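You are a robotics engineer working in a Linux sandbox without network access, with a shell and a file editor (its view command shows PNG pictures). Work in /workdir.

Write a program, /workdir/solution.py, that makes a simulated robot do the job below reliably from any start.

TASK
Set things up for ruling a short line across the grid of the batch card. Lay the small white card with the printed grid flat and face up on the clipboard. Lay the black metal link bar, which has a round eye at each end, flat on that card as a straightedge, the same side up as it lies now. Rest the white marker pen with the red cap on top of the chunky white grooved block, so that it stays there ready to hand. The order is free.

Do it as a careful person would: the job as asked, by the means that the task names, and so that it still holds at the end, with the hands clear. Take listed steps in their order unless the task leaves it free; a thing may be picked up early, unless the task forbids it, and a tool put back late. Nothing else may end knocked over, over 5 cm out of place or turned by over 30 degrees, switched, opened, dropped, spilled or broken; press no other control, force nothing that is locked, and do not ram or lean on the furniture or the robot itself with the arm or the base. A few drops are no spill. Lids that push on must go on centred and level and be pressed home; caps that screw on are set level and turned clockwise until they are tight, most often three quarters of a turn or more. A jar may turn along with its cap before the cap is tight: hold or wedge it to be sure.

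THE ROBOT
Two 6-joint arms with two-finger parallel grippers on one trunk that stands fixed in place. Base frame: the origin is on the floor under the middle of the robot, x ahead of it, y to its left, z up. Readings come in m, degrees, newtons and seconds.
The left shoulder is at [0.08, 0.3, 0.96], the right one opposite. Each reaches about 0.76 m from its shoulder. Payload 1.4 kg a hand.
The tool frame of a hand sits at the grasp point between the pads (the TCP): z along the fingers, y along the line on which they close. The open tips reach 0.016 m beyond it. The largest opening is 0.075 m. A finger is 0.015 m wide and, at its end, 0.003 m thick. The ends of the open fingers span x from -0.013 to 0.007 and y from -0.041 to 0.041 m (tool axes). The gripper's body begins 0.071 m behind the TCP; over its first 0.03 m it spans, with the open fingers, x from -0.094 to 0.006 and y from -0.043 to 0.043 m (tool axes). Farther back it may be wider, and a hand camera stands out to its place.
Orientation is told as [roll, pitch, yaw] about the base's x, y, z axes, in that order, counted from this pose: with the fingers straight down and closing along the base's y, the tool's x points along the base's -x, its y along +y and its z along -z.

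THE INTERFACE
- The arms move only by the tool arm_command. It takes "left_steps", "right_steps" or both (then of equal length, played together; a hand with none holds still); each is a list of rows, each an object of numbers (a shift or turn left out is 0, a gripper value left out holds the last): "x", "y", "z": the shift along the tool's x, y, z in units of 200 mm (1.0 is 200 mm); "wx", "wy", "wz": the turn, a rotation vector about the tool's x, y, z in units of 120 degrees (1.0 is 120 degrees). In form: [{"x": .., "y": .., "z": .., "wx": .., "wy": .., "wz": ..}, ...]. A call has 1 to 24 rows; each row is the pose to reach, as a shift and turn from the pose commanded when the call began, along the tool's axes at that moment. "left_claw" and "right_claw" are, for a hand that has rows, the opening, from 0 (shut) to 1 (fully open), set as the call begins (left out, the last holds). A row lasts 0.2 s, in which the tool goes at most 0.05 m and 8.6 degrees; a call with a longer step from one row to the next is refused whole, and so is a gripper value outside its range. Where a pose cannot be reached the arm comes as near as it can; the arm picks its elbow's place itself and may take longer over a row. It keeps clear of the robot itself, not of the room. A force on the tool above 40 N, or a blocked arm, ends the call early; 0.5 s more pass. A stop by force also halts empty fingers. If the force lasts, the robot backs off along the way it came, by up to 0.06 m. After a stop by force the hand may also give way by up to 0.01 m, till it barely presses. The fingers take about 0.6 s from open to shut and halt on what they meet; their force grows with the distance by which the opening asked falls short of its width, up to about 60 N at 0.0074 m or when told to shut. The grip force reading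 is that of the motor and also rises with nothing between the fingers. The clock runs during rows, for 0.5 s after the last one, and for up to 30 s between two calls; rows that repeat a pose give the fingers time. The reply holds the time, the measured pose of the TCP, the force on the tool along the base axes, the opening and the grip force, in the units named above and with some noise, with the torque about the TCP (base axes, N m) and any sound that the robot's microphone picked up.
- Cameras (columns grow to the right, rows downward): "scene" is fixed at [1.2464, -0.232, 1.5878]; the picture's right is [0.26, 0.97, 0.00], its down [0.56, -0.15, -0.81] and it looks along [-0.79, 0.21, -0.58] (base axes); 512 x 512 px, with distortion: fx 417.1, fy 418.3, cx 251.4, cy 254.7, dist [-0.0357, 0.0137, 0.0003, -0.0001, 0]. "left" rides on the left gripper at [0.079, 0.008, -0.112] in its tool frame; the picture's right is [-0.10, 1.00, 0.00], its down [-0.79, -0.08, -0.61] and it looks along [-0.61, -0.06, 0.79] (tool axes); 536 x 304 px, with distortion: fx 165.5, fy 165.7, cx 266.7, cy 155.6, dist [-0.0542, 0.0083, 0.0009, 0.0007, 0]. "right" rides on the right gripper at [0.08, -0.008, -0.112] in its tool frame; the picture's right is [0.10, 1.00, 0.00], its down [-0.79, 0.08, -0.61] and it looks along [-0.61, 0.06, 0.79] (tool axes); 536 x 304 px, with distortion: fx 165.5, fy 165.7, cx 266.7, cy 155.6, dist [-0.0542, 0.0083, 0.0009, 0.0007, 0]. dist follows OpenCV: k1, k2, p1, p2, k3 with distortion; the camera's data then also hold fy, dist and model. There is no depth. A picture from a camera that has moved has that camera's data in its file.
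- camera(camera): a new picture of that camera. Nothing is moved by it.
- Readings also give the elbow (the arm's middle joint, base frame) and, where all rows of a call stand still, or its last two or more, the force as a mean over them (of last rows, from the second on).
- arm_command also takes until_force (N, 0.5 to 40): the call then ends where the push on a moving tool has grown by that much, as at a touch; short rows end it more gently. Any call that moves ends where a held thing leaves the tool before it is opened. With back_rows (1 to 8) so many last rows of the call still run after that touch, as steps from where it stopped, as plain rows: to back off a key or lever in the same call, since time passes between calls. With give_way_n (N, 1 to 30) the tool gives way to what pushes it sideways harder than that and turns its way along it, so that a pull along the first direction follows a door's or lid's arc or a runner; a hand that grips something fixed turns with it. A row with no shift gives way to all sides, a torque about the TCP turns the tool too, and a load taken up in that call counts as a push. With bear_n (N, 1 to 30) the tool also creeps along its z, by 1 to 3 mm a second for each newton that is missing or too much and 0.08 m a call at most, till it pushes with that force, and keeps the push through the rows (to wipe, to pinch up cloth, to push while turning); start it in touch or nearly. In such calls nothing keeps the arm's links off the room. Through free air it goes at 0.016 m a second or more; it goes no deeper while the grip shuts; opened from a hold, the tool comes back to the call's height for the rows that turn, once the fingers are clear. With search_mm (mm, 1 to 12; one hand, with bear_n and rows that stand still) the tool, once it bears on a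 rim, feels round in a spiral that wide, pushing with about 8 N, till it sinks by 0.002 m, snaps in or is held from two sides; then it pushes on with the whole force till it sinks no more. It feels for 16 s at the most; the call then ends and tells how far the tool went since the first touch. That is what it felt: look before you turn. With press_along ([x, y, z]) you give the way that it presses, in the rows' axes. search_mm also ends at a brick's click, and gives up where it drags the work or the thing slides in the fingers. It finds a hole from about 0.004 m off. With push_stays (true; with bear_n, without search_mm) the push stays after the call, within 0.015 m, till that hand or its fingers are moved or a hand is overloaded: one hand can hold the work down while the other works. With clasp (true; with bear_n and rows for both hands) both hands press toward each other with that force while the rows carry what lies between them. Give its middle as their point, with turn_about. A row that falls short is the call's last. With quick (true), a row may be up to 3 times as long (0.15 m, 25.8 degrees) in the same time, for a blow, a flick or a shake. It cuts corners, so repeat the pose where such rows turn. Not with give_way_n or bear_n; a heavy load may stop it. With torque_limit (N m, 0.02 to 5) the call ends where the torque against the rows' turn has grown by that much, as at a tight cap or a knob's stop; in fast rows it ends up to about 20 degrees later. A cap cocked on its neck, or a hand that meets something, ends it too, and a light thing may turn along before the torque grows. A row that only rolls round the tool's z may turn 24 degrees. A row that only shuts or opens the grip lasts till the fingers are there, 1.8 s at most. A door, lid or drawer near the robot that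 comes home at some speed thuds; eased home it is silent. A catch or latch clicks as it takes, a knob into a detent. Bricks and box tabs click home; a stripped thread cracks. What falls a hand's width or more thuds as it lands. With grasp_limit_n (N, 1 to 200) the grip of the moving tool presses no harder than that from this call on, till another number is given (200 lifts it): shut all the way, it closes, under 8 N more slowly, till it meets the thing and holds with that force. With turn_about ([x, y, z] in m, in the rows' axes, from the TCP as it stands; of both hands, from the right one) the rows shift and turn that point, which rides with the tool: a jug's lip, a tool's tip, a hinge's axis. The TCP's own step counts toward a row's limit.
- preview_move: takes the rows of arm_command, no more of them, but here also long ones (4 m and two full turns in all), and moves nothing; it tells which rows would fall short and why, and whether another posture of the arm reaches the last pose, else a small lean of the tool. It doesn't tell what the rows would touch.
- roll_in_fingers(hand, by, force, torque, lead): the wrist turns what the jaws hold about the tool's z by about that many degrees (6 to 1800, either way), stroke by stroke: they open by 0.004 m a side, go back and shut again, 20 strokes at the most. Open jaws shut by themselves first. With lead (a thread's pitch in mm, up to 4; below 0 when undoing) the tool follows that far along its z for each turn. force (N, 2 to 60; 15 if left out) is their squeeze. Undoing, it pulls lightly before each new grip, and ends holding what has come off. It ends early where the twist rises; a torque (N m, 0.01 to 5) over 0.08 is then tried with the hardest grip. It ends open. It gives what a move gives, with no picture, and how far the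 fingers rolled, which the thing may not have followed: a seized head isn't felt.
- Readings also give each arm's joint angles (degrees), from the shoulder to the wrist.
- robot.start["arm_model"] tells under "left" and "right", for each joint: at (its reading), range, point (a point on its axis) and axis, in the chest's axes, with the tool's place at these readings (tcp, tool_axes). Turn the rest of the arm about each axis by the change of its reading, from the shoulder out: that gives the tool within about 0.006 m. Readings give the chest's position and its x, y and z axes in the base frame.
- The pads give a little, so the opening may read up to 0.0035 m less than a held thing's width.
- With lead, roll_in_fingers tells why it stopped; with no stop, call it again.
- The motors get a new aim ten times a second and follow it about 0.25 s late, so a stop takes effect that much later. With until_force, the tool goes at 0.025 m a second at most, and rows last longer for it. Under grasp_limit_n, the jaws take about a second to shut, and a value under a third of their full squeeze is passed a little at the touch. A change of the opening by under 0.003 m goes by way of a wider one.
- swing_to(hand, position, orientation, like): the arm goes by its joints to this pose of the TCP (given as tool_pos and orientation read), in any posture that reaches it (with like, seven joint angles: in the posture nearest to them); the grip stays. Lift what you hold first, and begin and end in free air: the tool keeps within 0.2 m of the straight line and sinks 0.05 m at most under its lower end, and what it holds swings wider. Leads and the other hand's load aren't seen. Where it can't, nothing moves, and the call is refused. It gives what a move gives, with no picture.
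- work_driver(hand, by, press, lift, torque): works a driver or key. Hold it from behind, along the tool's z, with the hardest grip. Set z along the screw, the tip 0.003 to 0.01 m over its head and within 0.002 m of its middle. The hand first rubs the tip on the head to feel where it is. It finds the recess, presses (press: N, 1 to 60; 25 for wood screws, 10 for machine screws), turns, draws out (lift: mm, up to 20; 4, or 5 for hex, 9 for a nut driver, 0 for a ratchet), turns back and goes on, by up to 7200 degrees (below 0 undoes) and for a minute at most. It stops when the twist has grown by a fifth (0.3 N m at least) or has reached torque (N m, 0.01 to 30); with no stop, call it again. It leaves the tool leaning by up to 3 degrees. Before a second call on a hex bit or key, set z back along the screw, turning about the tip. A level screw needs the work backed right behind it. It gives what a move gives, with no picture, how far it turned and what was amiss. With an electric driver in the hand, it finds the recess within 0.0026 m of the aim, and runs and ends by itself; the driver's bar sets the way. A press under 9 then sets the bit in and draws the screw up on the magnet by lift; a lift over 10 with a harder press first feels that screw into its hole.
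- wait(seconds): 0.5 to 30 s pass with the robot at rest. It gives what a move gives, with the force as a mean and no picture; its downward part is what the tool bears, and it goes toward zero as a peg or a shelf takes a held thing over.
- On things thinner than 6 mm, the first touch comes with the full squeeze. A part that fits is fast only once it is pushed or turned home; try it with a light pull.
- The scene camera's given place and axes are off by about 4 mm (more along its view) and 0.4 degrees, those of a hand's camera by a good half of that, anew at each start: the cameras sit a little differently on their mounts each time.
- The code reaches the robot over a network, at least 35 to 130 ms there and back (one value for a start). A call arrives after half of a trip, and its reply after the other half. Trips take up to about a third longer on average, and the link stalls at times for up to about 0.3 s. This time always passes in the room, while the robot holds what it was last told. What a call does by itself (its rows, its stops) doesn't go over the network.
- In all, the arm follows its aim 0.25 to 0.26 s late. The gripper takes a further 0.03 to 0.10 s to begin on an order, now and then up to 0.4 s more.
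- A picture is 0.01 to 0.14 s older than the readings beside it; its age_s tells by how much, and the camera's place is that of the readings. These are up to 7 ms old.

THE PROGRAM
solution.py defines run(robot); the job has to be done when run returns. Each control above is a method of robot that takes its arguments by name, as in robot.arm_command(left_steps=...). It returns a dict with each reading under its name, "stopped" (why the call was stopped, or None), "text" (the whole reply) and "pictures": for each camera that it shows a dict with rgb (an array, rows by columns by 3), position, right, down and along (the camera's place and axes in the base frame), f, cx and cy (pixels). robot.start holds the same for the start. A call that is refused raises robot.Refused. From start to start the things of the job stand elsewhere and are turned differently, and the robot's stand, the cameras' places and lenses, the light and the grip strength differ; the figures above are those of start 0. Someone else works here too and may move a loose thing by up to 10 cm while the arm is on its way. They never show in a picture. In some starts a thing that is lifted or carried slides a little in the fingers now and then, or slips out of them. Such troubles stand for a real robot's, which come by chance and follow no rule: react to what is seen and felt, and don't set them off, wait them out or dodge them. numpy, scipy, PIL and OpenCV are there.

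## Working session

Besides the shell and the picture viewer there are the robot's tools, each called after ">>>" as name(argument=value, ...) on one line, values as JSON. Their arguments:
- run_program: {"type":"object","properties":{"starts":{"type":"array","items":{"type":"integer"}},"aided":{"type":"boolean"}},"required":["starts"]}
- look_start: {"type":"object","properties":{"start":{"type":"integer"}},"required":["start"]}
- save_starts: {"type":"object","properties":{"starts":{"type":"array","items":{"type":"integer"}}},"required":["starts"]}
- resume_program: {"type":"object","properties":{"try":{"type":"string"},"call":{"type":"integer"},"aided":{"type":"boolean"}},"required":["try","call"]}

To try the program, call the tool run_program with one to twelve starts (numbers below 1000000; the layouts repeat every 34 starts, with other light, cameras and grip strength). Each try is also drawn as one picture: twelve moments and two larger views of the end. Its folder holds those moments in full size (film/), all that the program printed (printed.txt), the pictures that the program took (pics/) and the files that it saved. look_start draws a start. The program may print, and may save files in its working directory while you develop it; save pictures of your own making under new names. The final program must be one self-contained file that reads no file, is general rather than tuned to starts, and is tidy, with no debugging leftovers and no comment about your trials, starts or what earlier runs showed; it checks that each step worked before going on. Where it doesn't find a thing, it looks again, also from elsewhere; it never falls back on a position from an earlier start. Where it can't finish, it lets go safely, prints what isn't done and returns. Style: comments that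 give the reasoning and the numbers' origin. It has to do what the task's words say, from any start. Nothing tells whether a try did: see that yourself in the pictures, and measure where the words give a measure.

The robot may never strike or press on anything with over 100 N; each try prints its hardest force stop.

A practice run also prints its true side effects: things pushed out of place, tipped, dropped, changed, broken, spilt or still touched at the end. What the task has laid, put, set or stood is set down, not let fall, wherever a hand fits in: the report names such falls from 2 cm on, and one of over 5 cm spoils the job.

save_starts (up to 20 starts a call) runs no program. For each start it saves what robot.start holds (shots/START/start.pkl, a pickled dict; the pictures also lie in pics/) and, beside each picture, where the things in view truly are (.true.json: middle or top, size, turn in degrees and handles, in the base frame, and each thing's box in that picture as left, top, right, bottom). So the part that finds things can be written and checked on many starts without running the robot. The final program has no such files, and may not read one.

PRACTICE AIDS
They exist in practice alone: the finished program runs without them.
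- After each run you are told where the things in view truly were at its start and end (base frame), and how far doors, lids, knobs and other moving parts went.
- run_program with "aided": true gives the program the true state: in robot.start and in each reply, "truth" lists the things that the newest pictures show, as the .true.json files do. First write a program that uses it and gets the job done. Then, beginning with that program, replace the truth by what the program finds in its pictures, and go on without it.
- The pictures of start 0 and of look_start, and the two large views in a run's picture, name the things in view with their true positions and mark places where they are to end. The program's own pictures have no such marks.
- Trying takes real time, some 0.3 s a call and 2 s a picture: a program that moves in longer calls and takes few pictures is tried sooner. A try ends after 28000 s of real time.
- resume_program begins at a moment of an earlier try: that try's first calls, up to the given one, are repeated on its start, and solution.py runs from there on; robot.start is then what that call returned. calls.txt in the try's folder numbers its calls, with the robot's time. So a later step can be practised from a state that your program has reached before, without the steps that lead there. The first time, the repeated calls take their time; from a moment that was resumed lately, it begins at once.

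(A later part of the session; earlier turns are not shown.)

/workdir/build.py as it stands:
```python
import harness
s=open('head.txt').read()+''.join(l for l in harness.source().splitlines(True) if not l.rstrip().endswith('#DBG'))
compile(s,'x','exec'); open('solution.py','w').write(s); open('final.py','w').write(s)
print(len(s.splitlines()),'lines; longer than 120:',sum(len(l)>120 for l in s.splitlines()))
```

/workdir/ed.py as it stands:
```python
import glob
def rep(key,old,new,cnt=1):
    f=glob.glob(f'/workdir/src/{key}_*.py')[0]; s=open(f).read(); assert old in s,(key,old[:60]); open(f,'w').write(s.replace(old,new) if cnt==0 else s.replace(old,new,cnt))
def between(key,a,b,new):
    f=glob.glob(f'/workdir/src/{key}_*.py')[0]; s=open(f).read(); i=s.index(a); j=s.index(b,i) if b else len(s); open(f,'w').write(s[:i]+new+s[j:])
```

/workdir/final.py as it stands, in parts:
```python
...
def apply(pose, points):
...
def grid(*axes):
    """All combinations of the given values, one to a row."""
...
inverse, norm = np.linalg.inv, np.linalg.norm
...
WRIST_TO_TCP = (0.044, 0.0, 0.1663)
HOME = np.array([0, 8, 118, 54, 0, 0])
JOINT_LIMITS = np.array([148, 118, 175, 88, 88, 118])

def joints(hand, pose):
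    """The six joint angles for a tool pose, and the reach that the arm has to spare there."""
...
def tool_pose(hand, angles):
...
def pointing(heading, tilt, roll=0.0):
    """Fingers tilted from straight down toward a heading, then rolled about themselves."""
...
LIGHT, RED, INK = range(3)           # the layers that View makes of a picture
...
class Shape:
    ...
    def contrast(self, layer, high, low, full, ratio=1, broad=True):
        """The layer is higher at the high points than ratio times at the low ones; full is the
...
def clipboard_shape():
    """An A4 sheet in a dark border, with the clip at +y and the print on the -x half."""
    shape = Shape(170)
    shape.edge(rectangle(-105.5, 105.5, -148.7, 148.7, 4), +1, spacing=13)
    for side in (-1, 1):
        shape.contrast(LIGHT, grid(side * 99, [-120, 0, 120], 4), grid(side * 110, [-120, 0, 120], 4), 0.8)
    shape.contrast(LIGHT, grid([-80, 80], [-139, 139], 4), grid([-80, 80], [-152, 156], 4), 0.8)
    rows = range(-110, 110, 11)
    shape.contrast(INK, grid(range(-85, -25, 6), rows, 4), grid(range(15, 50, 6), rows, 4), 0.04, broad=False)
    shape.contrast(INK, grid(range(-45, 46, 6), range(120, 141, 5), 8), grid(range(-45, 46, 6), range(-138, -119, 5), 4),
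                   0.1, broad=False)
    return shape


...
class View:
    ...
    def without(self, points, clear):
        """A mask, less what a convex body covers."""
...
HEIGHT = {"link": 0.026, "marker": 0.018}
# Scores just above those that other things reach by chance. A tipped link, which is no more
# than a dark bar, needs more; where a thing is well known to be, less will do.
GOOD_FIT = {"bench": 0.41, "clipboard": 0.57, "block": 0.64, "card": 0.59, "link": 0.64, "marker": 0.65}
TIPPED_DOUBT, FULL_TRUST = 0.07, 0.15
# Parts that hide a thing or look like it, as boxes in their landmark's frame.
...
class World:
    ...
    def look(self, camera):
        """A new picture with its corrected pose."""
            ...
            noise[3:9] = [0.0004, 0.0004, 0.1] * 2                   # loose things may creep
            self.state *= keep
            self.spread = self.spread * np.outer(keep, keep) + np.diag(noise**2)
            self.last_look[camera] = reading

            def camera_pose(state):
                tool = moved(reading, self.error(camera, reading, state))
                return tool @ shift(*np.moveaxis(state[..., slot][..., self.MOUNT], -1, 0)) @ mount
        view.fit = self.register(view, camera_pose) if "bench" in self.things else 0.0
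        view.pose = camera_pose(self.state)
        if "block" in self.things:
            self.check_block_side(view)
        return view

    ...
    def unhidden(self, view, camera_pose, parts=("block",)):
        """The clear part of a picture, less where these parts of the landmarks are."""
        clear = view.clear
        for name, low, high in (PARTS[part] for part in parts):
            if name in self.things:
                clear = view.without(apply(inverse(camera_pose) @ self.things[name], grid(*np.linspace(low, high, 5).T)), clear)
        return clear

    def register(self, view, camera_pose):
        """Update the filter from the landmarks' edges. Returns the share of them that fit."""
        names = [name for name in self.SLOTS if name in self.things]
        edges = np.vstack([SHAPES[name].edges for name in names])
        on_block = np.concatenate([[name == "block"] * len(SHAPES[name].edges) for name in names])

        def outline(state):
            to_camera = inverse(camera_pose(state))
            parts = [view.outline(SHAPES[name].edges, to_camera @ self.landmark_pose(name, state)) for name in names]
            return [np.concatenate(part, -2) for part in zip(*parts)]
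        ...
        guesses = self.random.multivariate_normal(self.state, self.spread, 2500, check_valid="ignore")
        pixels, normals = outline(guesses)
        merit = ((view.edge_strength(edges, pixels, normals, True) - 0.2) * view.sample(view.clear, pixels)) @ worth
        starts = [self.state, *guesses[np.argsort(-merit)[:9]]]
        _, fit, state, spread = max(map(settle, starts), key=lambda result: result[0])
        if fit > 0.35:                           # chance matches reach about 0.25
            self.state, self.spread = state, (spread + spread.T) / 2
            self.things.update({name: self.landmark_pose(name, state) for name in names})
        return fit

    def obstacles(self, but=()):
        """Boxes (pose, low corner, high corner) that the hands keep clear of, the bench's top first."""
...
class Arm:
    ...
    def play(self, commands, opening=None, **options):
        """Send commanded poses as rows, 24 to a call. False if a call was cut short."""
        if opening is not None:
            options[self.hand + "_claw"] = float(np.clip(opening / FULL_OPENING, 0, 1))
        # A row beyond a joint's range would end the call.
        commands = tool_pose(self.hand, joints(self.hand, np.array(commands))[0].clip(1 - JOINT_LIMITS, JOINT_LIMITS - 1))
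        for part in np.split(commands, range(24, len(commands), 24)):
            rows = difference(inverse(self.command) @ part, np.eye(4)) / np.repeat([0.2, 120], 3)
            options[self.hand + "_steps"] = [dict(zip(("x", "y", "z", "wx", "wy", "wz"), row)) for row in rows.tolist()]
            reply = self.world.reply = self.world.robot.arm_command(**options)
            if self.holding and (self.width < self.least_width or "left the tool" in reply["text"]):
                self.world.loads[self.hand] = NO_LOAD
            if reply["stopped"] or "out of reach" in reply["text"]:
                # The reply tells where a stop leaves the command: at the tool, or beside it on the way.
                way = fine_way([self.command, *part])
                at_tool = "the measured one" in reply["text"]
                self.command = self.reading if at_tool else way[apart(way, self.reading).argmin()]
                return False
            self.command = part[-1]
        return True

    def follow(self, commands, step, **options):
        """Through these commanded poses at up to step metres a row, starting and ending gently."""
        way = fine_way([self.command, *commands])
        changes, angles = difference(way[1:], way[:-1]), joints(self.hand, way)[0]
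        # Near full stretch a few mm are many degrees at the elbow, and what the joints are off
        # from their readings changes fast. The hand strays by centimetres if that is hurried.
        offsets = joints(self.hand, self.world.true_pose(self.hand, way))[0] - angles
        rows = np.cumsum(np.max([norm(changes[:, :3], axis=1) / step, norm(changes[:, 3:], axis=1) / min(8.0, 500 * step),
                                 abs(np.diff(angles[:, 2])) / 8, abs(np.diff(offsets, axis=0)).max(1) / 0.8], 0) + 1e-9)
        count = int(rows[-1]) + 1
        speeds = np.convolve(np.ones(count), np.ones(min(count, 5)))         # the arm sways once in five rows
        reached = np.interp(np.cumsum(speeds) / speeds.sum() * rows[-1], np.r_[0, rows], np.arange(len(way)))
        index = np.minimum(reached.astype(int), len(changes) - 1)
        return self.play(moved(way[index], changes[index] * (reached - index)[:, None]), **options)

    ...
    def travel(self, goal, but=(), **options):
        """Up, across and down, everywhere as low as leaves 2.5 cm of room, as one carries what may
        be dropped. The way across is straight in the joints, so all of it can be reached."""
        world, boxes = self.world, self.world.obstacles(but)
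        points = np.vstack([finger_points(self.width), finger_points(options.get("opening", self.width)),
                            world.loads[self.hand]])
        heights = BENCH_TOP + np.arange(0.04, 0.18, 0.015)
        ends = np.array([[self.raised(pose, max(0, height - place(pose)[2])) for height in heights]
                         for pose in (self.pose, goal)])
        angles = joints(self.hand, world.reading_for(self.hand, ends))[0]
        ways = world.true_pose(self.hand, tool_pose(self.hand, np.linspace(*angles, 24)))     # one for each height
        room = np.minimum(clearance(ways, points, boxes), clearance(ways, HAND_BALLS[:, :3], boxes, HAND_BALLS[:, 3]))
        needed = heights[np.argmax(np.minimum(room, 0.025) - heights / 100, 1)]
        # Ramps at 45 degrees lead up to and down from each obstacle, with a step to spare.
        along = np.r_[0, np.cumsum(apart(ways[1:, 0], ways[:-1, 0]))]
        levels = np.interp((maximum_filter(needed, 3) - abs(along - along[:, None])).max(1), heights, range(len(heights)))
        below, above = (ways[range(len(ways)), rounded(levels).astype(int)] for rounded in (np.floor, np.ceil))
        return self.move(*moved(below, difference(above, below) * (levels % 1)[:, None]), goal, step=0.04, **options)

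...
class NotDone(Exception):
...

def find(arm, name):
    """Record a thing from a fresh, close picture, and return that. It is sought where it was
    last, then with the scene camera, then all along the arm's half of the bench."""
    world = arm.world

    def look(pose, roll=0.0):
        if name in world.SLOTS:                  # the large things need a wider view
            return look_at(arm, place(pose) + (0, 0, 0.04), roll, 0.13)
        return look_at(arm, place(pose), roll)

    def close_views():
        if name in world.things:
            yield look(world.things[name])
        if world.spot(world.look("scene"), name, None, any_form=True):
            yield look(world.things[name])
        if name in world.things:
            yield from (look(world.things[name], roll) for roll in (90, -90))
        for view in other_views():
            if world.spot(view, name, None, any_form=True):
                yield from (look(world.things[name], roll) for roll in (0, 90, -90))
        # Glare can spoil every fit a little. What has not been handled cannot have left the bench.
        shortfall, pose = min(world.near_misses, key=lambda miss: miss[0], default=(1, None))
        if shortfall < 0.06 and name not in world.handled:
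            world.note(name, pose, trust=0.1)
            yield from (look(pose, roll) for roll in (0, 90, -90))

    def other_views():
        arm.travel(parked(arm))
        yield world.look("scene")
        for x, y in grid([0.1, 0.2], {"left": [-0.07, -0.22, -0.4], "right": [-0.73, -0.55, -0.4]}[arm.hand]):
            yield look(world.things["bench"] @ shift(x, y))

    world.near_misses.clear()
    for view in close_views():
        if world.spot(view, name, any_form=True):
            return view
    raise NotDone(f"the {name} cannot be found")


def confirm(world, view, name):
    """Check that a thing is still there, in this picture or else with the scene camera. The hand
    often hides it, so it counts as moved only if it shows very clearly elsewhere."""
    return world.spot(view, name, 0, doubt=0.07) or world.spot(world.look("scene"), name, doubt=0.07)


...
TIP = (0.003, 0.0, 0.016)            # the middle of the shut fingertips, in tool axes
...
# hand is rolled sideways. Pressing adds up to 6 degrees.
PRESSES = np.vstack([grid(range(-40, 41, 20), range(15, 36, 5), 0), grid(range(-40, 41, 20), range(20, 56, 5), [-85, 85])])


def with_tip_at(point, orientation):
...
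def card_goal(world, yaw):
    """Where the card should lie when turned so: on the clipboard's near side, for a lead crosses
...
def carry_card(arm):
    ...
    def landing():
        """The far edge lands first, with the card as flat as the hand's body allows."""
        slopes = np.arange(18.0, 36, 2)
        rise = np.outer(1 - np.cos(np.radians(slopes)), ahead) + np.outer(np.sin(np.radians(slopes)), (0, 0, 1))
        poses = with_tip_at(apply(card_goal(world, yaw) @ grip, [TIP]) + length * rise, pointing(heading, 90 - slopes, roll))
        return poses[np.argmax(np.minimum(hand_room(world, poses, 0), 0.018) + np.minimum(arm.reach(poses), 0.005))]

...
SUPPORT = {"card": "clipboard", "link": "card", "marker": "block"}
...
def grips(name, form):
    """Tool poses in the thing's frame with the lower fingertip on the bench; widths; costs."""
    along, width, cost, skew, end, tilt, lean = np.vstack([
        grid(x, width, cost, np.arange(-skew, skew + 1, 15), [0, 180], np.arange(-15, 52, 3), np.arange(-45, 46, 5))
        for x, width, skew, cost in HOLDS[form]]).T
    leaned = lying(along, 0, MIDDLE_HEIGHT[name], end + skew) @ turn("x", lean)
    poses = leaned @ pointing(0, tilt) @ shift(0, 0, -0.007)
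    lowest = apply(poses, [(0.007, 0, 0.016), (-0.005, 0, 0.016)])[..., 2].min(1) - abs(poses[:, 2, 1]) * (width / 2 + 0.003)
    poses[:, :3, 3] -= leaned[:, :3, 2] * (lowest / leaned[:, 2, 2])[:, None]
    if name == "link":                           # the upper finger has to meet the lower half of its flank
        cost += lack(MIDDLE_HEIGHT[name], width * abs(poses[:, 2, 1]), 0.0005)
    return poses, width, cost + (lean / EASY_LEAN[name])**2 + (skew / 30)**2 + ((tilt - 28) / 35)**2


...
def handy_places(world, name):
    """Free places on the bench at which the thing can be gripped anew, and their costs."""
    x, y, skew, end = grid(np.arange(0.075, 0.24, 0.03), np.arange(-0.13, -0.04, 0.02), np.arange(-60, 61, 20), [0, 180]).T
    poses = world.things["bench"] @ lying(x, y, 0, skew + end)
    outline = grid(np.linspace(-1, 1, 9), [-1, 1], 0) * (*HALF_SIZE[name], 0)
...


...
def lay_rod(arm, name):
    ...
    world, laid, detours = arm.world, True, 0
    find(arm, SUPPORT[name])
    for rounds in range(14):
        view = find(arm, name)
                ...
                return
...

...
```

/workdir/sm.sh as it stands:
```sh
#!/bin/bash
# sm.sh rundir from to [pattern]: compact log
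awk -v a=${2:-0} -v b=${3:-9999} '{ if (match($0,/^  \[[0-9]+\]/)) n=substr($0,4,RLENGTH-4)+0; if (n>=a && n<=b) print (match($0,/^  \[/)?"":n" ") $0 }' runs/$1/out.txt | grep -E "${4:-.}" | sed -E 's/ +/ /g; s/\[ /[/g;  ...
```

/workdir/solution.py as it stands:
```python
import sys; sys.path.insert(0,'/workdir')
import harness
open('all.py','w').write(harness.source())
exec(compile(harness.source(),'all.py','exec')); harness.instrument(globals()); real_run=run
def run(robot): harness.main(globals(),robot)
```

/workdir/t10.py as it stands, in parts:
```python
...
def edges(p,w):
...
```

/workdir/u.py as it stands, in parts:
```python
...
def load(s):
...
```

```bash
cd /workdir && ./sm.sh 044_start245 40 66 . | cut -c1-170; python - <<'E'
import glob,pickle,sys,numpy as np
for d in sorted(glob.glob('runs/036_*')+glob.glob('runs/044_*')):
    L=pickle.load(open(d+'/log.pkl','rb')); F={};T={}
    for n,k,r in L:
        for t in r.get('truth',[]): F.setdefault(t['name'],t); T[t['name']]=t
    print(d[5:],F['clipboard']['tilt'],[(n,np.round(1000*np.subtract(T[n]['centre'],F[n]['centre'])).astype(int).tolist()) for n in F if n not in('index card','link arm','marker pen','black link arm bush') and 'centre' in F[n] and 'goal' not in n and np.abs(np.subtract(T[n]['centre'],F[n]['centre'])).max()>.0015])
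E
```

```text
 [41] look right fit 0.55
 [42] 87s carry_card/pinch_card/move n5 [444 -357 910] lead [-1 -0 -3] 0 F [0 -2 4] w 55 0 
 [44] look right fit 0.53
 [45] 92s carry_card/pinch_card/nudge n7 [480 -357 908] lead [1 -0 -4] 0 F [-2 1 2] w 55 0 
 [46] 94s carry_card/pinch_card/take/grip n4 [482 -357 909] lead [0 0 -5] 1 F [-1 1 0] w 1 52 
 [47] 97s carry_card/pinch_card/move n11 [530 -358 968] lead [2 1 3] 0 F [-4 1 -1] w 1 53 
 [48] 102s bring_over/travel/move n19 [523 63 975] lead [-0 2 -1] 0 F [-1 -4 0] w 1 52 
 [50] look right fit 0.58
50 TRUE card=[0.583, 0.036, 0.957] y172 t16
50 spot clipboard ok 0.48 [616 -6 900] -0 err [1 -3] -1 tilt 1 z 0.91
 [51] 106s carry_card/nudge n7 [524 69 949] lead [-1 0 -7] 0 F [-1 -3 3] w 1 52 
 [52] 107s carry_card/settle/nudge n1 [524 68 945] lead [-1 -0 -9] 0 F [0 0 2] w 1 53 
 [53] 109s attempt/carry_card/grip n4 [523 68 945] lead [-1 -0 -8] 0 F [0 -1 2] w 12 0 
 [54] 112s carry_card/nudge n15 [531 68 931] lead [0 -1 -10] 1 F [-12 -12 -1] w 30 0 
 [55] 114s carry_card/nudge n7 [501 63 932] lead [-8 -1 -4] 1 F [5 7 2] w 29 0 
 [56] 116s carry_card/move n3 [501 60 986] lead [-1 1 -4] 0 F [-3 -7 -2] w 30 0 
 [57] 120s look_at/travel/move n13 [538 2 991] lead [0 -0 8] 1 F [5 4 2] w 74 0 
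 [59] look right fit 0.49
59 TRUE clipboard=[0.61, -0.002, 0.91] y2 t1
59 TRUE card=[0.579, 0.04, 0.907] y174 t1
59 spot card ok 0.74 [584 43 904] 174 err [5 3] 0 tilt 1 z 0.907
59 spot clipboard ok 0.68 [614 -6 900] 2 err [4 -4] -0 tilt 1 z 0.91
 [60] 126s withdraw/travel/move n16 [303 -329 1009] lead [-3 -0 0] 0 F [3 1 2] w 74 0 
 [61] 131s look_at/travel/move n12 [510 193 1003] lead [0 -1 -3] 0 F [2 0 2] w 75 0 
 [63] look left fit 0.50
 [64] 138s look_at/travel/move n15 [610 213 1031] lead [1 -1 -1] 0 F [-1 0 -1] w 75 0 
 [66] look left fit 0.51
036_start25 0 []
036_start40 0 [('clipboard', [-3, 0, 0])]
036_start44 0 [('clipboard', [-1, -2, 0])]
036_start53 0 [('round sensor connector', [-4, -4, 0]), ('thin grey lead', [1, -2, 0])]
036_start54 0 []
036_start55 0 [('clipboard', [-3, -3, 0]), ('round sensor connector', [-3, -3, 0]), ('thin grey lead', [-1, -3, 0])]
036_start56 0 [('clipboard', [-2, -2, 0])]
036_start57 0 [('clipboard', [-4, 0, 0]), ('round sensor connector', [-4, -2, 0]), ('thin grey lead', [-1, -2, 0])]
036_start58 0 [('clipboard', [-4, -4, 0]), ('round sensor connector', [-5, -4, 0]), ('thin grey lead', [-2, -4, 0])]
036_start59 0 [('clipboard', [-1, -2, 0])]
036_start60 0 []
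036_start61 0 [('clipboard', [-4, -4, 0]), ('round sensor connector', [-3, -3, 0]), ('thin grey lead', [-3, -3, 0])]
044_start202 0 [('clipboard', [-3, 0, 0]), ('thin grey lead', [-2, -1, 0])]
044_start221 0 [('thin grey lead', [0, -2, 0]), ('round sensor connector', [-2, -1, 0])]
044_start223 0 []
044_start226 0 [('clipboard', [-2, -1, 0]), ('round sensor connector', [-2, -2, 0])]
044_start231 0 [('clipboard', [-2, -2, 0])]
044_start245 1 [('clipboard', [-5, 1, 0]), ('thin grey lead', [-4, 0, 0]), ('round sensor connector', [1, 4, 0])]
044_start247 0 [('round sensor connector', [-2, -2, 0])]
044_start255 0 []
044_start284 0 []
044_start306 0 []
044_start315 0 [('clipboard', [-4, -4, 0]), ('thin grey lead', [-3, -5, 0]), ('round sensor connector', [-7, -5, 1])]
044_start54 0 [('round sensor connector', [-1, -2, 0]), ('thin grey lead', [0, -2, 0])]
```

```bash
cd /workdir && cp -r src v/src_bak3 && python - <<'E'
from ed import *
rep('a','''HOME = np.array([0, 8, 118, 54, 0, 0])
JOINT_LIMITS = np.array([148, 118, 175, 88, 88, 118])''','''HOME = np.array([0, 8, 118, 54, 0, 0])                   # elbow bent, fingers straight down
JOINT_LIMITS = np.array([148, 118, 175, 88, 88, 118])    # either way, about 2 degrees inside the ranges''')
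rep('b','''    shape.contrast(INK, grid(range(-45, 46, 6), range(120, 141, 5), 8), grid(range(-45, 46, 6), range(-138, -119, 5), 4),
                   0.1, broad=False)''','''    clip = range(-45, 46, 6)
    shape.contrast(INK, grid(clip, range(120, 141, 5), 8), grid(clip, range(-138, -119, 5), 4), 0.1, broad=False)''')
rep('d','''                clear = view.without(apply(inverse(camera_pose) @ self.things[name], grid(*np.linspace(low, high, 5).T)), clear)''','''                box = grid(*np.linspace(low, high, 5).T)
                clear = view.without(apply(inverse(camera_pose) @ self.things[name], box), clear)''')
rep('d','''        view.fit = self.register(view, camera_pose) if "bench" in self.things else 0.0
''','''        view.fit = 0.0  #DBG
        if "bench" in self.things:
            self.register(view, camera_pose)
''')
rep('d','''"""Update the filter from the landmarks' edges. Returns the share of them that fit."""''','''"""Update the filter from the landmarks' edges, if a large enough share of them fits."""''')
rep('d','''        return fit

''','''        view.fit = fit  #DBG

''')
rep('d','''# Scores just above those that other things reach by chance. A tipped link, which is no more
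# than a dark bar, needs more; where a thing is well known to be, less will do.''','''# Scores just above those that other things reach by chance. An unlikely find needs more, as does
# a tipped link, which is no more than a dark bar; where a thing is well known to be, less will do.''')
rep('d','TIPPED_DOUBT','DOUBT',0)
rep('f','doubt=0.07','doubt=DOUBT',0)
rep('h','doubt=0.07','doubt=DOUBT',0)
rep('f','''def find(arm, name):
    """Record a thing from a fresh, close picture, and return that. It is sought where it was
    last, then with the scene camera, then all along the arm's half of the bench."""
    world = arm.world
''','''def find(arm, name, doubt=0.0):
    """Record a thing from a fresh, close picture, and return that. It is sought where it was
    last, then with the scene camera, then all along the arm's half of the bench."""
    world = arm.world
    spot = partial(world.spot, name=name, any_form=True, doubt=doubt)
''')
rep('f','''world.spot(world.look("scene"), name, None, any_form=True)''','''spot(world.look("scene"), within=None)''')
rep('f','''world.spot(view, name, None, any_form=True)''','''spot(view, within=None)''')
rep('f','''world.spot(view, name, any_form=True)''','''spot(view)''')
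rep('h','''    find(arm, SUPPORT[name])
    for''','''    find(arm, SUPPORT[name], DOUBT)              # what lies on it may hide it; that is no sign that it has moved
    for''')
rep('h','''                find(arm, SUPPORT[name])''','''                find(arm, SUPPORT[name], DOUBT)''')
rep('e','''        # A row beyond a joint's range would end the call.
        commands = tool_pose(self.hand, joints(self.hand, np.array(commands))[0].clip(1 - JOINT_LIMITS, JOINT_LIMITS - 1))''','''        # A row beyond a joint's range would end the call.
        angles = joints(self.hand, np.array(commands))[0]
        commands = tool_pose(self.hand, angles.clip(1 - JOINT_LIMITS, JOINT_LIMITS - 1))''')
rep('e','''        rows = np.cumsum(np.max([norm(changes[:, :3], axis=1) / step, norm(changes[:, 3:], axis=1) / min(8.0, 500 * step),
                                 abs(np.diff(angles[:, 2])) / 8, abs(np.diff(offsets, axis=0)).max(1) / 0.8], 0) + 1e-9)''','''        needs = [norm(changes[:, :3], axis=1) / step, norm(changes[:, 3:], axis=1) / min(8.0, 500 * step),
                 abs(np.diff(angles[:, 2])) / 8, abs(np.diff(offsets, axis=0)).max(1) / 0.8]
        rows = np.cumsum(np.max(needs, 0) + 1e-9)''')
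rep('e','''        levels = np.interp((maximum_filter(needed, 3) - abs(along - along[:, None])).max(1), heights, range(len(heights)))''','''        ramps = (maximum_filter(needed, 3) - abs(along - along[:, None])).max(1)
        levels = np.interp(ramps, heights, range(len(heights)))''')
rep('f','''PRESSES = np.vstack([grid(range(-40, 41, 20), range(15, 36, 5), 0), grid(range(-40, 41, 20), range(20, 56, 5), [-85, 85])])''','''PRESSES = np.vstack([grid(range(-40, 41, 20), range(15, 36, 5), 0),
                     grid(range(-40, 41, 20), range(20, 56, 5), [-85, 85])])''')
rep('f','''        poses = with_tip_at(apply(card_goal(world, yaw) @ grip, [TIP]) + length * rise, pointing(heading, 90 - slopes, roll))''','''        tips = apply(card_goal(world, yaw) @ grip, [TIP]) + length * rise
        poses = with_tip_at(tips, pointing(heading, 90 - slopes, roll))''')
rep('g','''    lowest = apply(poses, [(0.007, 0, 0.016), (-0.005, 0, 0.016)])[..., 2].min(1) - abs(poses[:, 2, 1]) * (width / 2 + 0.003)''','''    tips = apply(poses, [(0.007, 0, 0.016), (-0.005, 0, 0.016)])
    lowest = tips[..., 2].min(1) - abs(poses[:, 2, 1]) * (width / 2 + 0.003)''')
rep('g','''    x, y, skew, end = grid(np.arange(0.075, 0.24, 0.03), np.arange(-0.13, -0.04, 0.02), np.arange(-60, 61, 20), [0, 180]).T''','''    x, y, skew, end = grid(np.arange(0.075, 0.24, 0.03), np.arange(-0.13, -0.04, 0.02), range(-60, 61, 20), [0, 180]).T''')
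E
python build.py; python -c "
import pickle
s=pickle.load(open('shots/0/start.pkl','rb'))
print([j['range'] for j in s['arm_model']['left']['joints']] if 'joints' in s['arm_model']['left'] else s['arm_model']['left'])"; python -m pyflakes solution.py 2>&1 | head
```

```text
1686 lines; longer than 120: 0
{'at': [0.09, 26.74, 0.0, 93.15, 59.92, 90.34, -0.29], 'range': [[-148.0, 173.0], [-88.0, 118.0], [0.0, 0.0], [2.0, 175.0], [-88.0, 88.0], [2.0, 178.0], [-118.0, 118.0]], 'point': [[0.06, 0.3, -0.0409], [0.08, 0.2999, 0.0], [0.08, 0.2999, 0.0], [0.1988, 0.2998, 0.2358], [0.4411, 0.2994, 0.1657], [0.4808, 0.2993, 0.0918], [0.4415, 0.2996, 0.0564]], 'axis': [[0.0, 0.0, -1.0], [0.0016, 1.0, 0.0], [0.0, 0.0, 0.0], [0.0016, 1.0, 0.0], [0.0016, 1.0, 0.0], [1.0, -0.0016, 0.0034], [-0.0034, -0.0059, 1.0]], 'slides': [False, False, False, False, False, False, False], 'tcp': [0.3979, 0.3007, -0.0747], 'tool_axes': [[-1.0, 0.0066, -0.0033], [0.0066, 1.0, 0.0059], [0.0034, 0.0059, -1.0]]}
python3.13: No module named pyflakes
```

```bash
cd /workdir && python - <<'E'
from ed import *
rep('a','# either way, about 2 degrees inside the ranges','# of each range, the end that the arm can come near')
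E
python build.py
```

```text
1686 lines; longer than 120: 0
```

>>> run_program(starts=[1000,1001,1002,1003,1004,1005,1006,1007,1008,1009,1010,1011])

```text
start 1000: the program ran to its end; ended at 318 s after 177 calls; force stops 0; side effects: none; picture: runs/045_start1000/film.png
truly, at the start (base frame, m): index card middle [0.554, -0.344, 0.901], turned 141.0 degrees; clipboard middle [0.636, -0.013, 0.91], turned 2.0 degrees; link arm middle [0.569, 0.341, 0.907], turned 95.0 degrees; marker pen middle [0.701, 0.311, 0.909], turned 172.0 degrees; white nest block middle [0.645, 0.204, 0.935], turned 0.0 degrees; black link arm bush middle [0.565, 0.384, 0.92], slid to 0.0 (shut 0.0, open 0.01); near fixture clamp middle [0.587, -0.537, 1.013], turned to 31.0 degrees (shut 0.0, open 95.0); near fixture swing stop middle [0.72, -0.413, 1.043], turned to -90.0 degrees (shut -90.0, open 0.0); purple nutrunner bit middle [0.546, -0.85, 0.889], turned to 0.0 degrees (shut 0.0, open 360.0); red tag middle [0.493, -0.095, 0.879], turned 0.0 degrees; sensor lead middle [0.781, -0.5, 0.931]; thin grey lead middle [0.794, 0.115, 0.906]
truly, at the end (base frame, m): index card middle [0.613, 0.009, 0.906], turned 150.0 degrees; clipboard middle [0.635, -0.013, 0.91], turned 2.0 degrees; link arm middle [0.62, 0.01, 0.914], turned 144.0 degrees; marker pen middle [0.645, 0.183, 0.969], turned 179.0 degrees; white nest block middle [0.645, 0.204, 0.935], turned 0.0 degrees; red tag middle [0.493, -0.095, 0.879], turned 0.0 degrees; near fixture clamp middle [0.587, -0.537, 1.013], turned to 31.0 degrees (shut 0.0, open 95.0); black link arm bush middle [0.586, 0.036, 0.927], slid to 0.0 (shut 0.0, open 0.01); near fixture swing stop middle [0.72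, -0.413, 1.043], turned to -90.0 degrees (shut -90.0, open 0.0)
truly, parts that move: black link arm bush slides from 0 (shut) to 10 (open) mm: 0 at the start, 0 to 0 on the way, 0 at the end; near fixture clamp turns from 0 (shut) to 95 (open) degrees: 31 at the start, 31 to 31 on the way, 31 at the end; near fixture swing stop turns from -90 (shut) to 0 (open) degrees: -90 at the start, -90 to -90 on the way, -90 at the end; purple nutrunner bit turns from 0 (shut) to 360 (open) degrees: 0 at the start, 0 to 0 on the way, 0 at the end
The card is on the clipboard.
The marker is on the block.
The link is on the card.

start 1001: the program ran to its end; ended at 255 s after 140 calls; force stops 0; side effects: none; picture: runs/045_start1001/film.png
truly, at the start (base frame, m): index card middle [0.519, -0.43, 0.901], turned -30.0 degrees; clipboard middle [0.586, -0.063, 0.91], turned 2.0 degrees; link arm middle [0.527, 0.312, 0.907], turned 171.0 degrees; marker pen middle [0.519, 0.252, 0.909], turned -171.0 degrees; white nest block middle [0.595, 0.154, 0.935], turned 0.0 degrees; black link arm bush middle [0.485, 0.319, 0.92], slid to 0.0 (shut 0.0, open 0.01); near fixture clamp middle [0.537, -0.587, 1.013], turned to 31.0 degrees (shut 0.0, open 95.0); near fixture swing stop middle [0.67, -0.463, 1.043], turned to -90.0 degrees (shut -90.0, open 0.0); red tag middle [0.443, -0.145, 0.879], turned 0.0 degrees; sensor lead middle [0.731, -0.55, 0.931]; thin grey lead middle [0.744, 0.065, 0.906]; round sensor connector middle [0.685, -0.245, 0.907], turned 9.0 degrees
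truly, at the end (base frame, m): index card middle [0.56, -0.04, 0.906], turned -30.0 degrees; clipboard middle [0.586, -0.063, 0.91], turned 2.0 degrees; link arm middle [0.561, -0.041, 0.914], turned 149.0 degrees; marker pen middle [0.597, 0.135, 0.969], turned -180.0 degrees; white nest block middle [0.595, 0.154, 0.935], turned 0.0 degrees; red tag middle [0.443, -0.145, 0.879], turned 0.0 degrees; near fixture clamp middle [0.537, -0.587, 1.013], turned to 31.0 degrees (shut 0.0, open 95.0); black link arm bush middle [0.524, -0.019, 0.927], slid to 0.0 (shut 0.0, open 0.01); near fixture swing stop middle [0.67, -0.463, 1.043], turned to -90.0 degrees (shut -90.0, open 0.0); round sensor connector middle [0.685, -0.245, 0.907], turned 9.0 degrees
truly, parts that move: black link arm bush slides from 0 (shut) to 10 (open) mm: 0 at the start, 0 to 0 on the way, 0 at the end; near fixture clamp turns from 0 (shut) to 95 (open) degrees: 31 at the start, 31 to 31 on the way, 31 at the end; near fixture swing stop turns from -90 (shut) to 0 (open) degrees: -90 at the start, -90 to -90 on the way, -90 at the end
The card is on the clipboard.
The link is on the card.
The marker is on the block.

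start 1002: the program ran to its end; ended at 289 s after 154 calls; force stops 0; side effects: none; picture: runs/045_start1002/film.png
truly, at the start (base frame, m): index card middle [0.518, -0.308, 0.901], turned 78.0 degrees; clipboard middle [0.586, -0.013, 0.91], turned 2.0 degrees; link arm middle [0.541, 0.374, 0.907], turned 168.0 degrees; marker pen middle [0.57, 0.3, 0.909], turned 0.0 degrees; white nest block middle [0.586, 0.219, 0.935], turned -178.0 degrees; black link arm bush middle [0.499, 0.384, 0.92], slid to 0.0 (shut 0.0, open 0.01); near fixture clamp middle [0.537, -0.537, 1.013], turned to 31.0 degrees (shut 0.0, open 95.0); red tag middle [0.443, -0.095, 0.879], turned 0.0 degrees; near fixture swing stop middle [0.67, -0.413, 1.043], turned to -90.0 degrees (shut -90.0, open 0.0); sensor lead middle [0.731, -0.5, 0.931]
truly, at the end (base frame, m): index card middle [0.556, -0.002, 0.906], turned 150.0 degrees; clipboard middle [0.583, -0.024, 0.91], turned 2.0 degrees; link arm middle [0.56, -0.003, 0.914], turned 150.0 degrees; marker pen middle [0.582, 0.237, 0.969], turned 2.0 degrees; white nest block middle [0.586, 0.218, 0.935], turned -178.0 degrees; near fixture clamp middle [0.537, -0.537, 1.013], turned to 31.0 degrees (shut 0.0, open 95.0); red tag middle [0.443, -0.095, 0.879], turned 0.0 degrees; near fixture swing stop middle [0.67, -0.413, 1.043], turned to -90.0 degrees (shut -90.0, open 0.0); black link arm bush middle [0.522, 0.019, 0.927], slid to 0.0 (shut 0.0, open 0.01); round sensor connector middle [0.681, -0.189, 0.911], turned 8.0 degrees
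truly, parts that move: black link arm bush slides from 0 (shut) to 10 (open) mm: 0 at the start, 0 to 0 on the way, 0 at the end; near fixture clamp turns from 0 (shut) to 95 (open) degrees: 31 at the start, 31 to 31 on the way, 31 at the end; near fixture swing stop turns from -90 (shut) to 0 (open) degrees: -90 at the start, -90 to -90 on the way, -90 at the end
The card is on the clipboard.
The link is on the card.
The marker is on the block.

start 1003: the program ran to its end; ended at 337 s after 177 calls; force stops 0; side effects: none; picture: runs/045_start1003/film.png
truly, at the start (base frame, m): index card middle [0.569, -0.389, 0.901], turned 96.0 degrees; clipboard middle [0.636, -0.013, 0.91], turned 2.0 degrees; link arm middle [0.744, 0.388, 0.907], turned 176.0 degrees; marker pen middle [0.697, 0.307, 0.909], turned 166.0 degrees; white nest block middle [0.645, 0.204, 0.935], turned 0.0 degrees; near fixture clamp middle [0.587, -0.537, 1.013], turned to 31.0 degrees (shut 0.0, open 95.0); black link arm bush middle [0.701, 0.39, 0.92], slid to 0.0 (shut 0.0, open 0.01); purple nutrunner bit middle [0.546, -0.85, 0.889], turned to 0.0 degrees (shut 0.0, open 360.0); near fixture swing stop middle [0.72, -0.413, 1.043], turned to -90.0 degrees (shut -90.0, open 0.0); red tag middle [0.493, -0.095, 0.879], turned 0.0 degrees; sensor lead middle [0.781, -0.5, 0.931]; thin grey lead middle [0.794, 0.115, 0.906]
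truly, at the end (base frame, m): index card middle [0.61, 0.015, 0.906], turned 147.0 degrees; clipboard middle [0.634, -0.015, 0.91], turned 2.0 degrees; link arm middle [0.611, 0.012, 0.914], turned 147.0 degrees; marker pen middle [0.648, 0.184, 0.969], turned 180.0 degrees; white nest block middle [0.645, 0.204, 0.935], turned 0.0 degrees; red tag middle [0.493, -0.095, 0.879], turned 0.0 degrees; near fixture clamp middle [0.587, -0.537, 1.013], turned to 31.0 degrees (shut 0.0, open 95.0); black link arm bush middle [0.574, 0.036, 0.927], slid to 0.0 (shut 0.0, open 0.01); near fixture swing stop middle [0.72, -0.413, 1.043], turned to -90.0 degrees (shut -90.0, open 0.0)
truly, parts that move: near fixture clamp turns from 0 (shut) to 95 (open) degrees: 31 at the start, 31 to 31 on the way, 31 at the end; black link arm bush slides from 0 (shut) to 10 (open) mm: 0 at the start, 0 to 0 on the way, 0 at the end; purple nutrunner bit turns from 0 (shut) to 360 (open) degrees: 0 at the start, 0 to 0 on the way, 0 at the end; near fixture swing stop turns from -90 (shut) to 0 (open) degrees: -90 at the start, -90 to -90 on the way, -90 at the end
The card is on the clipboard.
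The marker is on the block.
The link is on the card.

start 1004: the program ran to its end; ended at 263 s after 143 calls; force stops 0; side effects: none; picture: runs/045_start1004/film.png
truly, at the start (base frame, m): index card middle [0.555, -0.358, 0.901], turned 174.0 degrees; clipboard middle [0.636, -0.012, 0.91], turned 2.0 degrees; link arm middle [0.69, 0.377, 0.907], turned -168.0 degrees; marker pen middle [0.596, 0.358, 0.909], turned -90.0 degrees; white nest block middle [0.584, 0.218, 0.935], turned 2.0 degrees; near fixture clamp middle [0.587, -0.537, 1.013], turned to 31.0 degrees (shut 0.0, open 95.0); black link arm bush middle [0.648, 0.368, 0.92], slid to 0.0 (shut 0.0, open 0.01); near fixture swing stop middle [0.72, -0.413, 1.043], turned to -90.0 degrees (shut -90.0, open 0.0); red tag middle [0.493, -0.095, 0.879], turned 0.0 degrees; purple nutrunner bit middle [0.546, -0.85, 0.889], turned to 0.0 degrees (shut 0.0, open 360.0); sensor lead middle [0.781, -0.5, 0.931]
truly, at the end (base frame, m): index card middle [0.612, 0.015, 0.906], turned 159.0 degrees; clipboard middle [0.632, -0.013, 0.91], turned 2.0 degrees; link arm middle [0.618, 0.014, 0.914], turned 158.0 degrees; marker pen middle [0.567, 0.196, 0.969], turned 2.0 degrees; white nest block middle [0.584, 0.218, 0.935], turned 2.0 degrees; red tag middle [0.493, -0.095, 0.879], turned 0.0 degrees; near fixture clamp middle [0.587, -0.537, 1.013], turned to 31.0 degrees (shut 0.0, open 95.0); black link arm bush middle [0.578, 0.031, 0.927], slid to 0.0 (shut 0.0, open 0.01); near fixture swing stop middle [0.72, -0.413, 1.043], turned to -90.0 degrees (shut -90.0, open 0.0)
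truly, parts that move: near fixture clamp turns from 0 (shut) to 95 (open) degrees: 31 at the start, 31 to 31 on the way, 31 at the end; black link arm bush slides from 0 (shut) to 10 (open) mm: 0 at the start, 0 to 0 on the way, 0 at the end; near fixture swing stop turns from -90 (shut) to 0 (open) degrees: -90 at the start, -90 to -90 on the way, -90 at the end; purple nutrunner bit turns from 0 (shut) to 360 (open) degrees: 0 at the start, 0 to 0 on the way, 0 at the end
The card is on the clipboard.
The link is on the card.
The marker is on the block.

start 1005: the program ran to its end; ended at 547 s after 280 calls; force stops 0; side effects: none; picture: runs/045_start1005/film.png
truly, at the start (base frame, m): index card middle [0.576, -0.417, 0.901], turned -67.0 degrees; clipboard middle [0.636, -0.063, 0.91], turned 2.0 degrees; link arm middle [0.583, 0.279, 0.907], turned -31.0 degrees; marker pen middle [0.701, 0.29, 0.909], turned -79.0 degrees; white nest block middle [0.645, 0.154, 0.935], turned 0.0 degrees; black link arm bush middle [0.62, 0.256, 0.92], slid to 0.0 (shut 0.0, open 0.01); near fixture clamp middle [0.587, -0.587, 1.013], turned to 31.0 degrees (shut 0.0, open 95.0); red tag middle [0.493, -0.145, 0.879], turned 0.0 degrees; near fixture swing stop middle [0.72, -0.463, 1.043], turned to -90.0 degrees (shut -90.0, open 0.0); sensor lead middle [0.781, -0.55, 0.931]
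truly, at the end (base frame, m): index card middle [0.601, -0.065, 0.906], turned -51.0 degrees; clipboard middle [0.635, -0.063, 0.91], turned 2.0 degrees; link arm middle [0.608, -0.039, 0.914], turned -39.0 degrees; marker pen middle [0.649, 0.134, 0.968], turned 1.0 degrees; white nest block middle [0.645, 0.154, 0.935], turned 0.0 degrees; red tag middle [0.493, -0.145, 0.879], turned 0.0 degrees; near fixture clamp middle [0.587, -0.587, 1.013], turned to 31.0 degrees (shut 0.0, open 95.0); black link arm bush middle [0.642, -0.065, 0.927], slid to 0.0 (shut 0.0, open 0.01); near fixture swing stop middle [0.72, -0.463, 1.043], turned to -90.0 degrees (shut -90.0, open 0.0)
truly, parts that move: black link arm bush slides from 0 (shut) to 10 (open) mm: 0 at the start, 0 to 0 on the way, 0 at the end; near fixture clamp turns from 0 (shut) to 95 (open) degrees: 31 at the start, 31 to 31 on the way, 31 at the end; near fixture swing stop turns from -90 (shut) to 0 (open) degrees: -90 at the start, -90 to -90 on the way, -90 at the end
The card is on the clipboard.
NOT DONE: the link is not on the card: the card cannot be found.
The marker is on the block.

start 1006: the program ran to its end; ended at 281 s after 165 calls; force stops 0; side effects: none; picture: runs/045_start1006/film.png
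truly, at the start (base frame, m): index card middle [0.679, -0.301, 0.901], turned -87.0 degrees; clipboard middle [0.686, -0.013, 0.91], turned 2.0 degrees; link arm middle [0.602, 0.39, 0.907], turned -10.0 degrees; marker pen middle [0.741, 0.297, 0.909], turned -9.0 degrees; white nest block middle [0.695, 0.204, 0.935], turned 0.0 degrees; red tag middle [0.543, -0.095, 0.879], turned 0.0 degrees; black link arm bush middle [0.644, 0.382, 0.92], slid to 0.0 (shut 0.0, open 0.01); near fixture clamp middle [0.637, -0.537, 1.013], turned to 31.0 degrees (shut 0.0, open 95.0); round sensor connector middle [0.785, -0.195, 0.907], turned 9.0 degrees; near fixture swing stop middle [0.77, -0.413, 1.043], turned to -90.0 degrees (shut -90.0, open 0.0)
truly, at the end (base frame, m): index card middle [0.661, 0.008, 0.906], turned -35.0 degrees; clipboard middle [0.685, -0.014, 0.91], turned 2.0 degrees; link arm middle [0.663, 0.006, 0.914], turned -30.0 degrees; marker pen middle [0.685, 0.179, 0.969], turned 1.0 degrees; white nest block middle [0.695, 0.204, 0.935], turned 0.0 degrees; red tag middle [0.543, -0.095, 0.879], turned 0.0 degrees; near fixture clamp middle [0.637, -0.537, 1.013], turned to 31.0 degrees (shut 0.0, open 95.0)
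truly, parts that move: black link arm bush slides from 0 (shut) to 10 (open) mm: 0 at the start, 0 to 0 on the way, 0 at the end; near fixture clamp turns from 0 (shut) to 95 (open) degrees: 31 at the start, 31 to 31 on the way, 31 at the end; near fixture swing stop turns from -90 (shut) to 0 (open) degrees: -90 at the start, -90 to -90 on the way, -90 at the end
The card is on the clipboard.
The link is on the card.
The marker is on the block.

start 1007: the program ran to its end; ended at 292 s after 158 calls; force stops 0; side effects: none; picture: runs/045_start1007/film.png
truly, at the start (base frame, m): index card middle [0.54, -0.253, 0.901], turned 55.0 degrees; clipboard middle [0.586, 0.037, 0.91], turned 2.0 degrees; link arm middle [0.686, 0.399, 0.907], turned 167.0 degrees; marker pen middle [0.529, 0.348, 0.909], turned 25.0 degrees; white nest block middle [0.595, 0.254, 0.935], turned 0.0 degrees; red tag middle [0.443, -0.045, 0.879], turned 0.0 degrees; near fixture clamp middle [0.537, -0.487, 1.013], turned to 31.0 degrees (shut 0.0, open 95.0); near fixture swing stop middle [0.67, -0.363, 1.043], turned to -90.0 degrees (shut -90.0, open 0.0); round sensor connector middle [0.685, -0.145, 0.907], turned 9.0 degrees; black link arm bush middle [0.644, 0.409, 0.92], slid to 0.0 (shut 0.0, open 0.01); sensor lead middle [0.731, -0.45, 0.931]
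truly, at the end (base frame, m): index card middle [0.556, 0.06, 0.906], turned 150.0 degrees; clipboard middle [0.584, 0.034, 0.91], turned 2.0 degrees; link arm middle [0.57, 0.064, 0.914], turned 165.0 degrees; marker pen middle [0.595, 0.229, 0.969], turned 0.0 degrees; white nest block middle [0.595, 0.254, 0.935], turned 0.0 degrees; near fixture clamp middle [0.537, -0.487, 1.013], turned to 31.0 degrees (shut 0.0, open 95.0); red tag middle [0.443, -0.045, 0.879], turned 0.0 degrees; black link arm bush middle [0.528, 0.075, 0.927], slid to 0.0 (shut 0.0, open 0.01); near fixture swing stop middle [0.67, -0.363, 1.043], turned to -90.0 degrees (shut -90.0, open 0.0); round sensor connector middle [0.683, -0.147, 0.907], turned 10.0 degrees
truly, parts that move: near fixture clamp turns from 0 (shut) to 95 (open) degrees: 31 at the start, 31 to 31 on the way, 31 at the end; near fixture swing stop turns from -90 (shut) to 0 (open) degrees: -90 at the start, -90 to -90 on the way, -90 at the end; black link arm bush slides from 0 (shut) to 10 (open) mm: 0 at the start, 0 to 0 on the way, 0 at the end
The card is on the clipboard.
The link is on the card.
The marker is on the block.

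start 1008: the program ran to its end; ended at 325 s after 167 calls; force stops 0; side effects: none; picture: runs/045_start1008/film.png
truly, at the start (base frame, m): index card middle [0.621, -0.316, 0.901], turned 45.0 degrees; clipboard middle [0.686, -0.013, 0.91], turned 2.0 degrees; link arm middle [0.62, 0.37, 0.907], turned -22.0 degrees; marker pen middle [0.725, 0.33, 0.909], turned -86.0 degrees; white nest block middle [0.695, 0.204, 0.935], turned 0.0 degrees; red tag middle [0.543, -0.095, 0.879], turned 0.0 degrees; black link arm bush middle [0.66, 0.354, 0.92], slid to 0.0 (shut 0.0, open 0.01); near fixture clamp middle [0.637, -0.537, 1.013], turned to 31.0 degrees (shut 0.0, open 95.0); round sensor connector middle [0.785, -0.195, 0.907], turned 9.0 degrees; near fixture swing stop middle [0.77, -0.413, 1.043], turned to -90.0 degrees (shut -90.0, open 0.0)
truly, at the end (base frame, m): index card middle [0.653, -0.003, 0.906], turned 132.0 degrees; clipboard middle [0.683, -0.015, 0.91], turned 2.0 degrees; link arm middle [0.657, 0.002, 0.914], turned -42.0 degrees; marker pen middle [0.663, 0.181, 0.969], turned 0.0 degrees; white nest block middle [0.695, 0.204, 0.935], turned 0.0 degrees; red tag middle [0.543, -0.095, 0.879], turned 0.0 degrees; near fixture clamp middle [0.637, -0.537, 1.013], turned to 31.0 degrees (shut 0.0, open 95.0)
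truly, parts that move: black link arm bush slides from 0 (shut) to 10 (open) mm: 0 at the start, 0 to 0 on the way, 0 at the end; near fixture clamp turns from 0 (shut) to 95 (open) degrees: 31 at the start, 31 to 31 on the way, 31 at the end; near fixture swing stop turns from -90 (shut) to 0 (open) degrees: -90 at the start, -90 to -90 on the way, -90 at the end
The card is on the clipboard.
The link is on the card.
The marker is on the block.

start 1009: the program ran to its end; ended at 317 s after 177 calls; force stops 0; side effects: none; picture: runs/045_start1009/film.png
truly, at the start (base frame, m): index card middle [0.573, -0.289, 0.901], turned 168.0 degrees; clipboard middle [0.636, -0.013, 0.91], turned 2.0 degrees; link arm middle [0.651, 0.357, 0.907], turned 18.0 degrees; marker pen middle [0.598, 0.28, 0.909], turned -179.0 degrees; white nest block middle [0.645, 0.204, 0.935], turned 0.0 degrees; red tag middle [0.493, -0.095, 0.879], turned 0.0 degrees; black link arm bush middle [0.692, 0.37, 0.92], slid to 0.0 (shut 0.0, open 0.01); near fixture clamp middle [0.587, -0.537, 1.013], turned to 31.0 degrees (shut 0.0, open 95.0); round sensor connector middle [0.735, -0.195, 0.907], turned 9.0 degrees; near fixture swing stop middle [0.72, -0.413, 1.043], turned to -90.0 degrees (shut -90.0, open 0.0); sensor lead middle [0.781, -0.5, 0.931]; thin grey lead middle [0.794, 0.115, 0.906]
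truly, at the end (base frame, m): index card middle [0.608, 0.011, 0.906], turned 160.0 degrees; clipboard middle [0.635, -0.013, 0.91], turned 2.0 degrees; link arm middle [0.615, 0.006, 0.914], turned -19.0 degrees; marker pen middle [0.645, 0.184, 0.969], turned 179.0 degrees; white nest block middle [0.645, 0.204, 0.935], turned 0.0 degrees; red tag middle [0.493, -0.095, 0.879], turned 0.0 degrees; near fixture clamp middle [0.587, -0.537, 1.013], turned to 31.0 degrees (shut 0.0, open 95.0); near fixture swing stop middle [0.72, -0.413, 1.043], turned to -90.0 degrees (shut -90.0, open 0.0)
truly, parts that move: black link arm bush slides from 0 (shut) to 10 (open) mm: 0 at the start, 0 to 0 on the way, 0 at the end; near fixture clamp turns from 0 (shut) to 95 (open) degrees: 31 at the start, 31 to 31 on the way, 31 at the end; near fixture swing stop turns from -90 (shut) to 0 (open) degrees: -90 at the start, -90 to -90 on the way, -90 at the end
The card is on the clipboard.
The link is on the card.
The marker is on the block.

start 1010: the program ran to its end; ended at 246 s after 139 calls; force stops 0; side effects: none; picture: runs/045_start1010/film.png
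truly, at the start (base frame, m): index card middle [0.592, -0.254, 0.901], turned -128.0 degrees; clipboard middle [0.636, 0.037, 0.91], turned 2.0 degrees; link arm middle [0.607, 0.415, 0.907], turned 0.0 degrees; marker pen middle [0.586, 0.351, 0.909], turned 16.0 degrees; white nest block middle [0.645, 0.254, 0.935], turned 0.0 degrees; red tag middle [0.493, -0.045, 0.879], turned 0.0 degrees; black link arm bush middle [0.65, 0.415, 0.92], slid to 0.0 (shut 0.0, open 0.01); near fixture clamp middle [0.587, -0.487, 1.013], turned to 31.0 degrees (shut 0.0, open 95.0); near fixture swing stop middle [0.72, -0.363, 1.043], turned to -90.0 degrees (shut -90.0, open 0.0); round sensor connector middle [0.735, -0.145, 0.907], turned 9.0 degrees; sensor lead middle [0.781, -0.45, 0.931]; thin grey lead middle [0.794, 0.165, 0.906]
truly, at the end (base frame, m): index card middle [0.61, 0.05, 0.906], turned -36.0 degrees; clipboard middle [0.634, 0.035, 0.91], turned 2.0 degrees; link arm middle [0.611, 0.051, 0.914], turned -35.0 degrees; marker pen middle [0.645, 0.231, 0.969], turned 0.0 degrees; white nest block middle [0.645, 0.254, 0.935], turned 0.0 degrees; near fixture clamp middle [0.587, -0.487, 1.013], turned to 31.0 degrees (shut 0.0, open 95.0); red tag middle [0.493, -0.045, 0.879], turned 0.0 degrees; near fixture swing stop middle [0.72, -0.363, 1.043], turned to -90.0 degrees (shut -90.0, open 0.0)
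truly, parts that move: black link arm bush slides from 0 (shut) to 10 (open) mm: 0 at the start, 0 to 0 on the way, 0 at the end; near fixture clamp turns from 0 (shut) to 95 (open) degrees: 31 at the start, 31 to 31 on the way, 31 at the end; near fixture swing stop turns from -90 (shut) to 0 (open) degrees: -90 at the start, -90 to -90 on the way, -90 at the end
The card is on the clipboard.
The link is on the card.
The marker is on the block.

start 1011: the program ran to its end; ended at 275 s after 152 calls; force stops 0; side effects: none; picture: runs/045_start1011/film.png
truly, at the start (base frame, m): index card middle [0.53, -0.31, 0.901], turned -108.0 degrees; clipboard middle [0.586, 0.037, 0.91], turned 2.0 degrees; link arm middle [0.681, 0.409, 0.907], turned 49.0 degrees; marker pen middle [0.516, 0.364, 0.909], turned 5.0 degrees; white nest block middle [0.595, 0.254, 0.935], turned 0.0 degrees; near fixture clamp middle [0.537, -0.487, 1.013], turned to 31.0 degrees (shut 0.0, open 95.0); red tag middle [0.443, -0.045, 0.879], turned 0.0 degrees; near fixture swing stop middle [0.67, -0.363, 1.043], turned to -90.0 degrees (shut -90.0, open 0.0); black link arm bush middle [0.709, 0.441, 0.92], slid to 0.0 (shut 0.0, open 0.01); purple nutrunner bit middle [0.496, -0.8, 0.889], turned to 0.0 degrees (shut 0.0, open 360.0); sensor lead middle [0.731, -0.45, 0.931]
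truly, at the end (base frame, m): index card middle [0.557, 0.059, 0.906], turned -31.0 degrees; clipboard middle [0.585, 0.036, 0.91], turned 2.0 degrees; link arm middle [0.559, 0.055, 0.914], turned -31.0 degrees; marker pen middle [0.597, 0.231, 0.969], turned 0.0 degrees; white nest block middle [0.595, 0.254, 0.935], turned 0.0 degrees; near fixture clamp middle [0.537, -0.487, 1.013], turned to 31.0 degrees (shut 0.0, open 95.0); red tag middle [0.443, -0.045, 0.879], turned 0.0 degrees; near fixture swing stop middle [0.67, -0.363, 1.043], turned to -90.0 degrees (shut -90.0, open 0.0); black link arm bush middle [0.596, 0.032, 0.927], slid to 0.0 (shut 0.0, open 0.01); round sensor connector middle [0.684, -0.145, 0.907], turned 10.0 degrees
truly, parts that move: near fixture clamp turns from 0 (shut) to 95 (open) degrees: 31 at the start, 31 to 31 on the way, 31 at the end; near fixture swing stop turns from -90 (shut) to 0 (open) degrees: -90 at the start, -90 to -90 on the way, -90 at the end; black link arm bush slides from 0 (shut) to 10 (open) mm: 0 at the start, 0 to 0 on the way, 0 at the end; purple nutrunner bit turns from 0 (shut) to 360 (open) degrees: 0 at the start, 0 to 0 on the way, 0 at the end
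The card is on the clipboard.
The marker is on the block.
The link is on the card.
```

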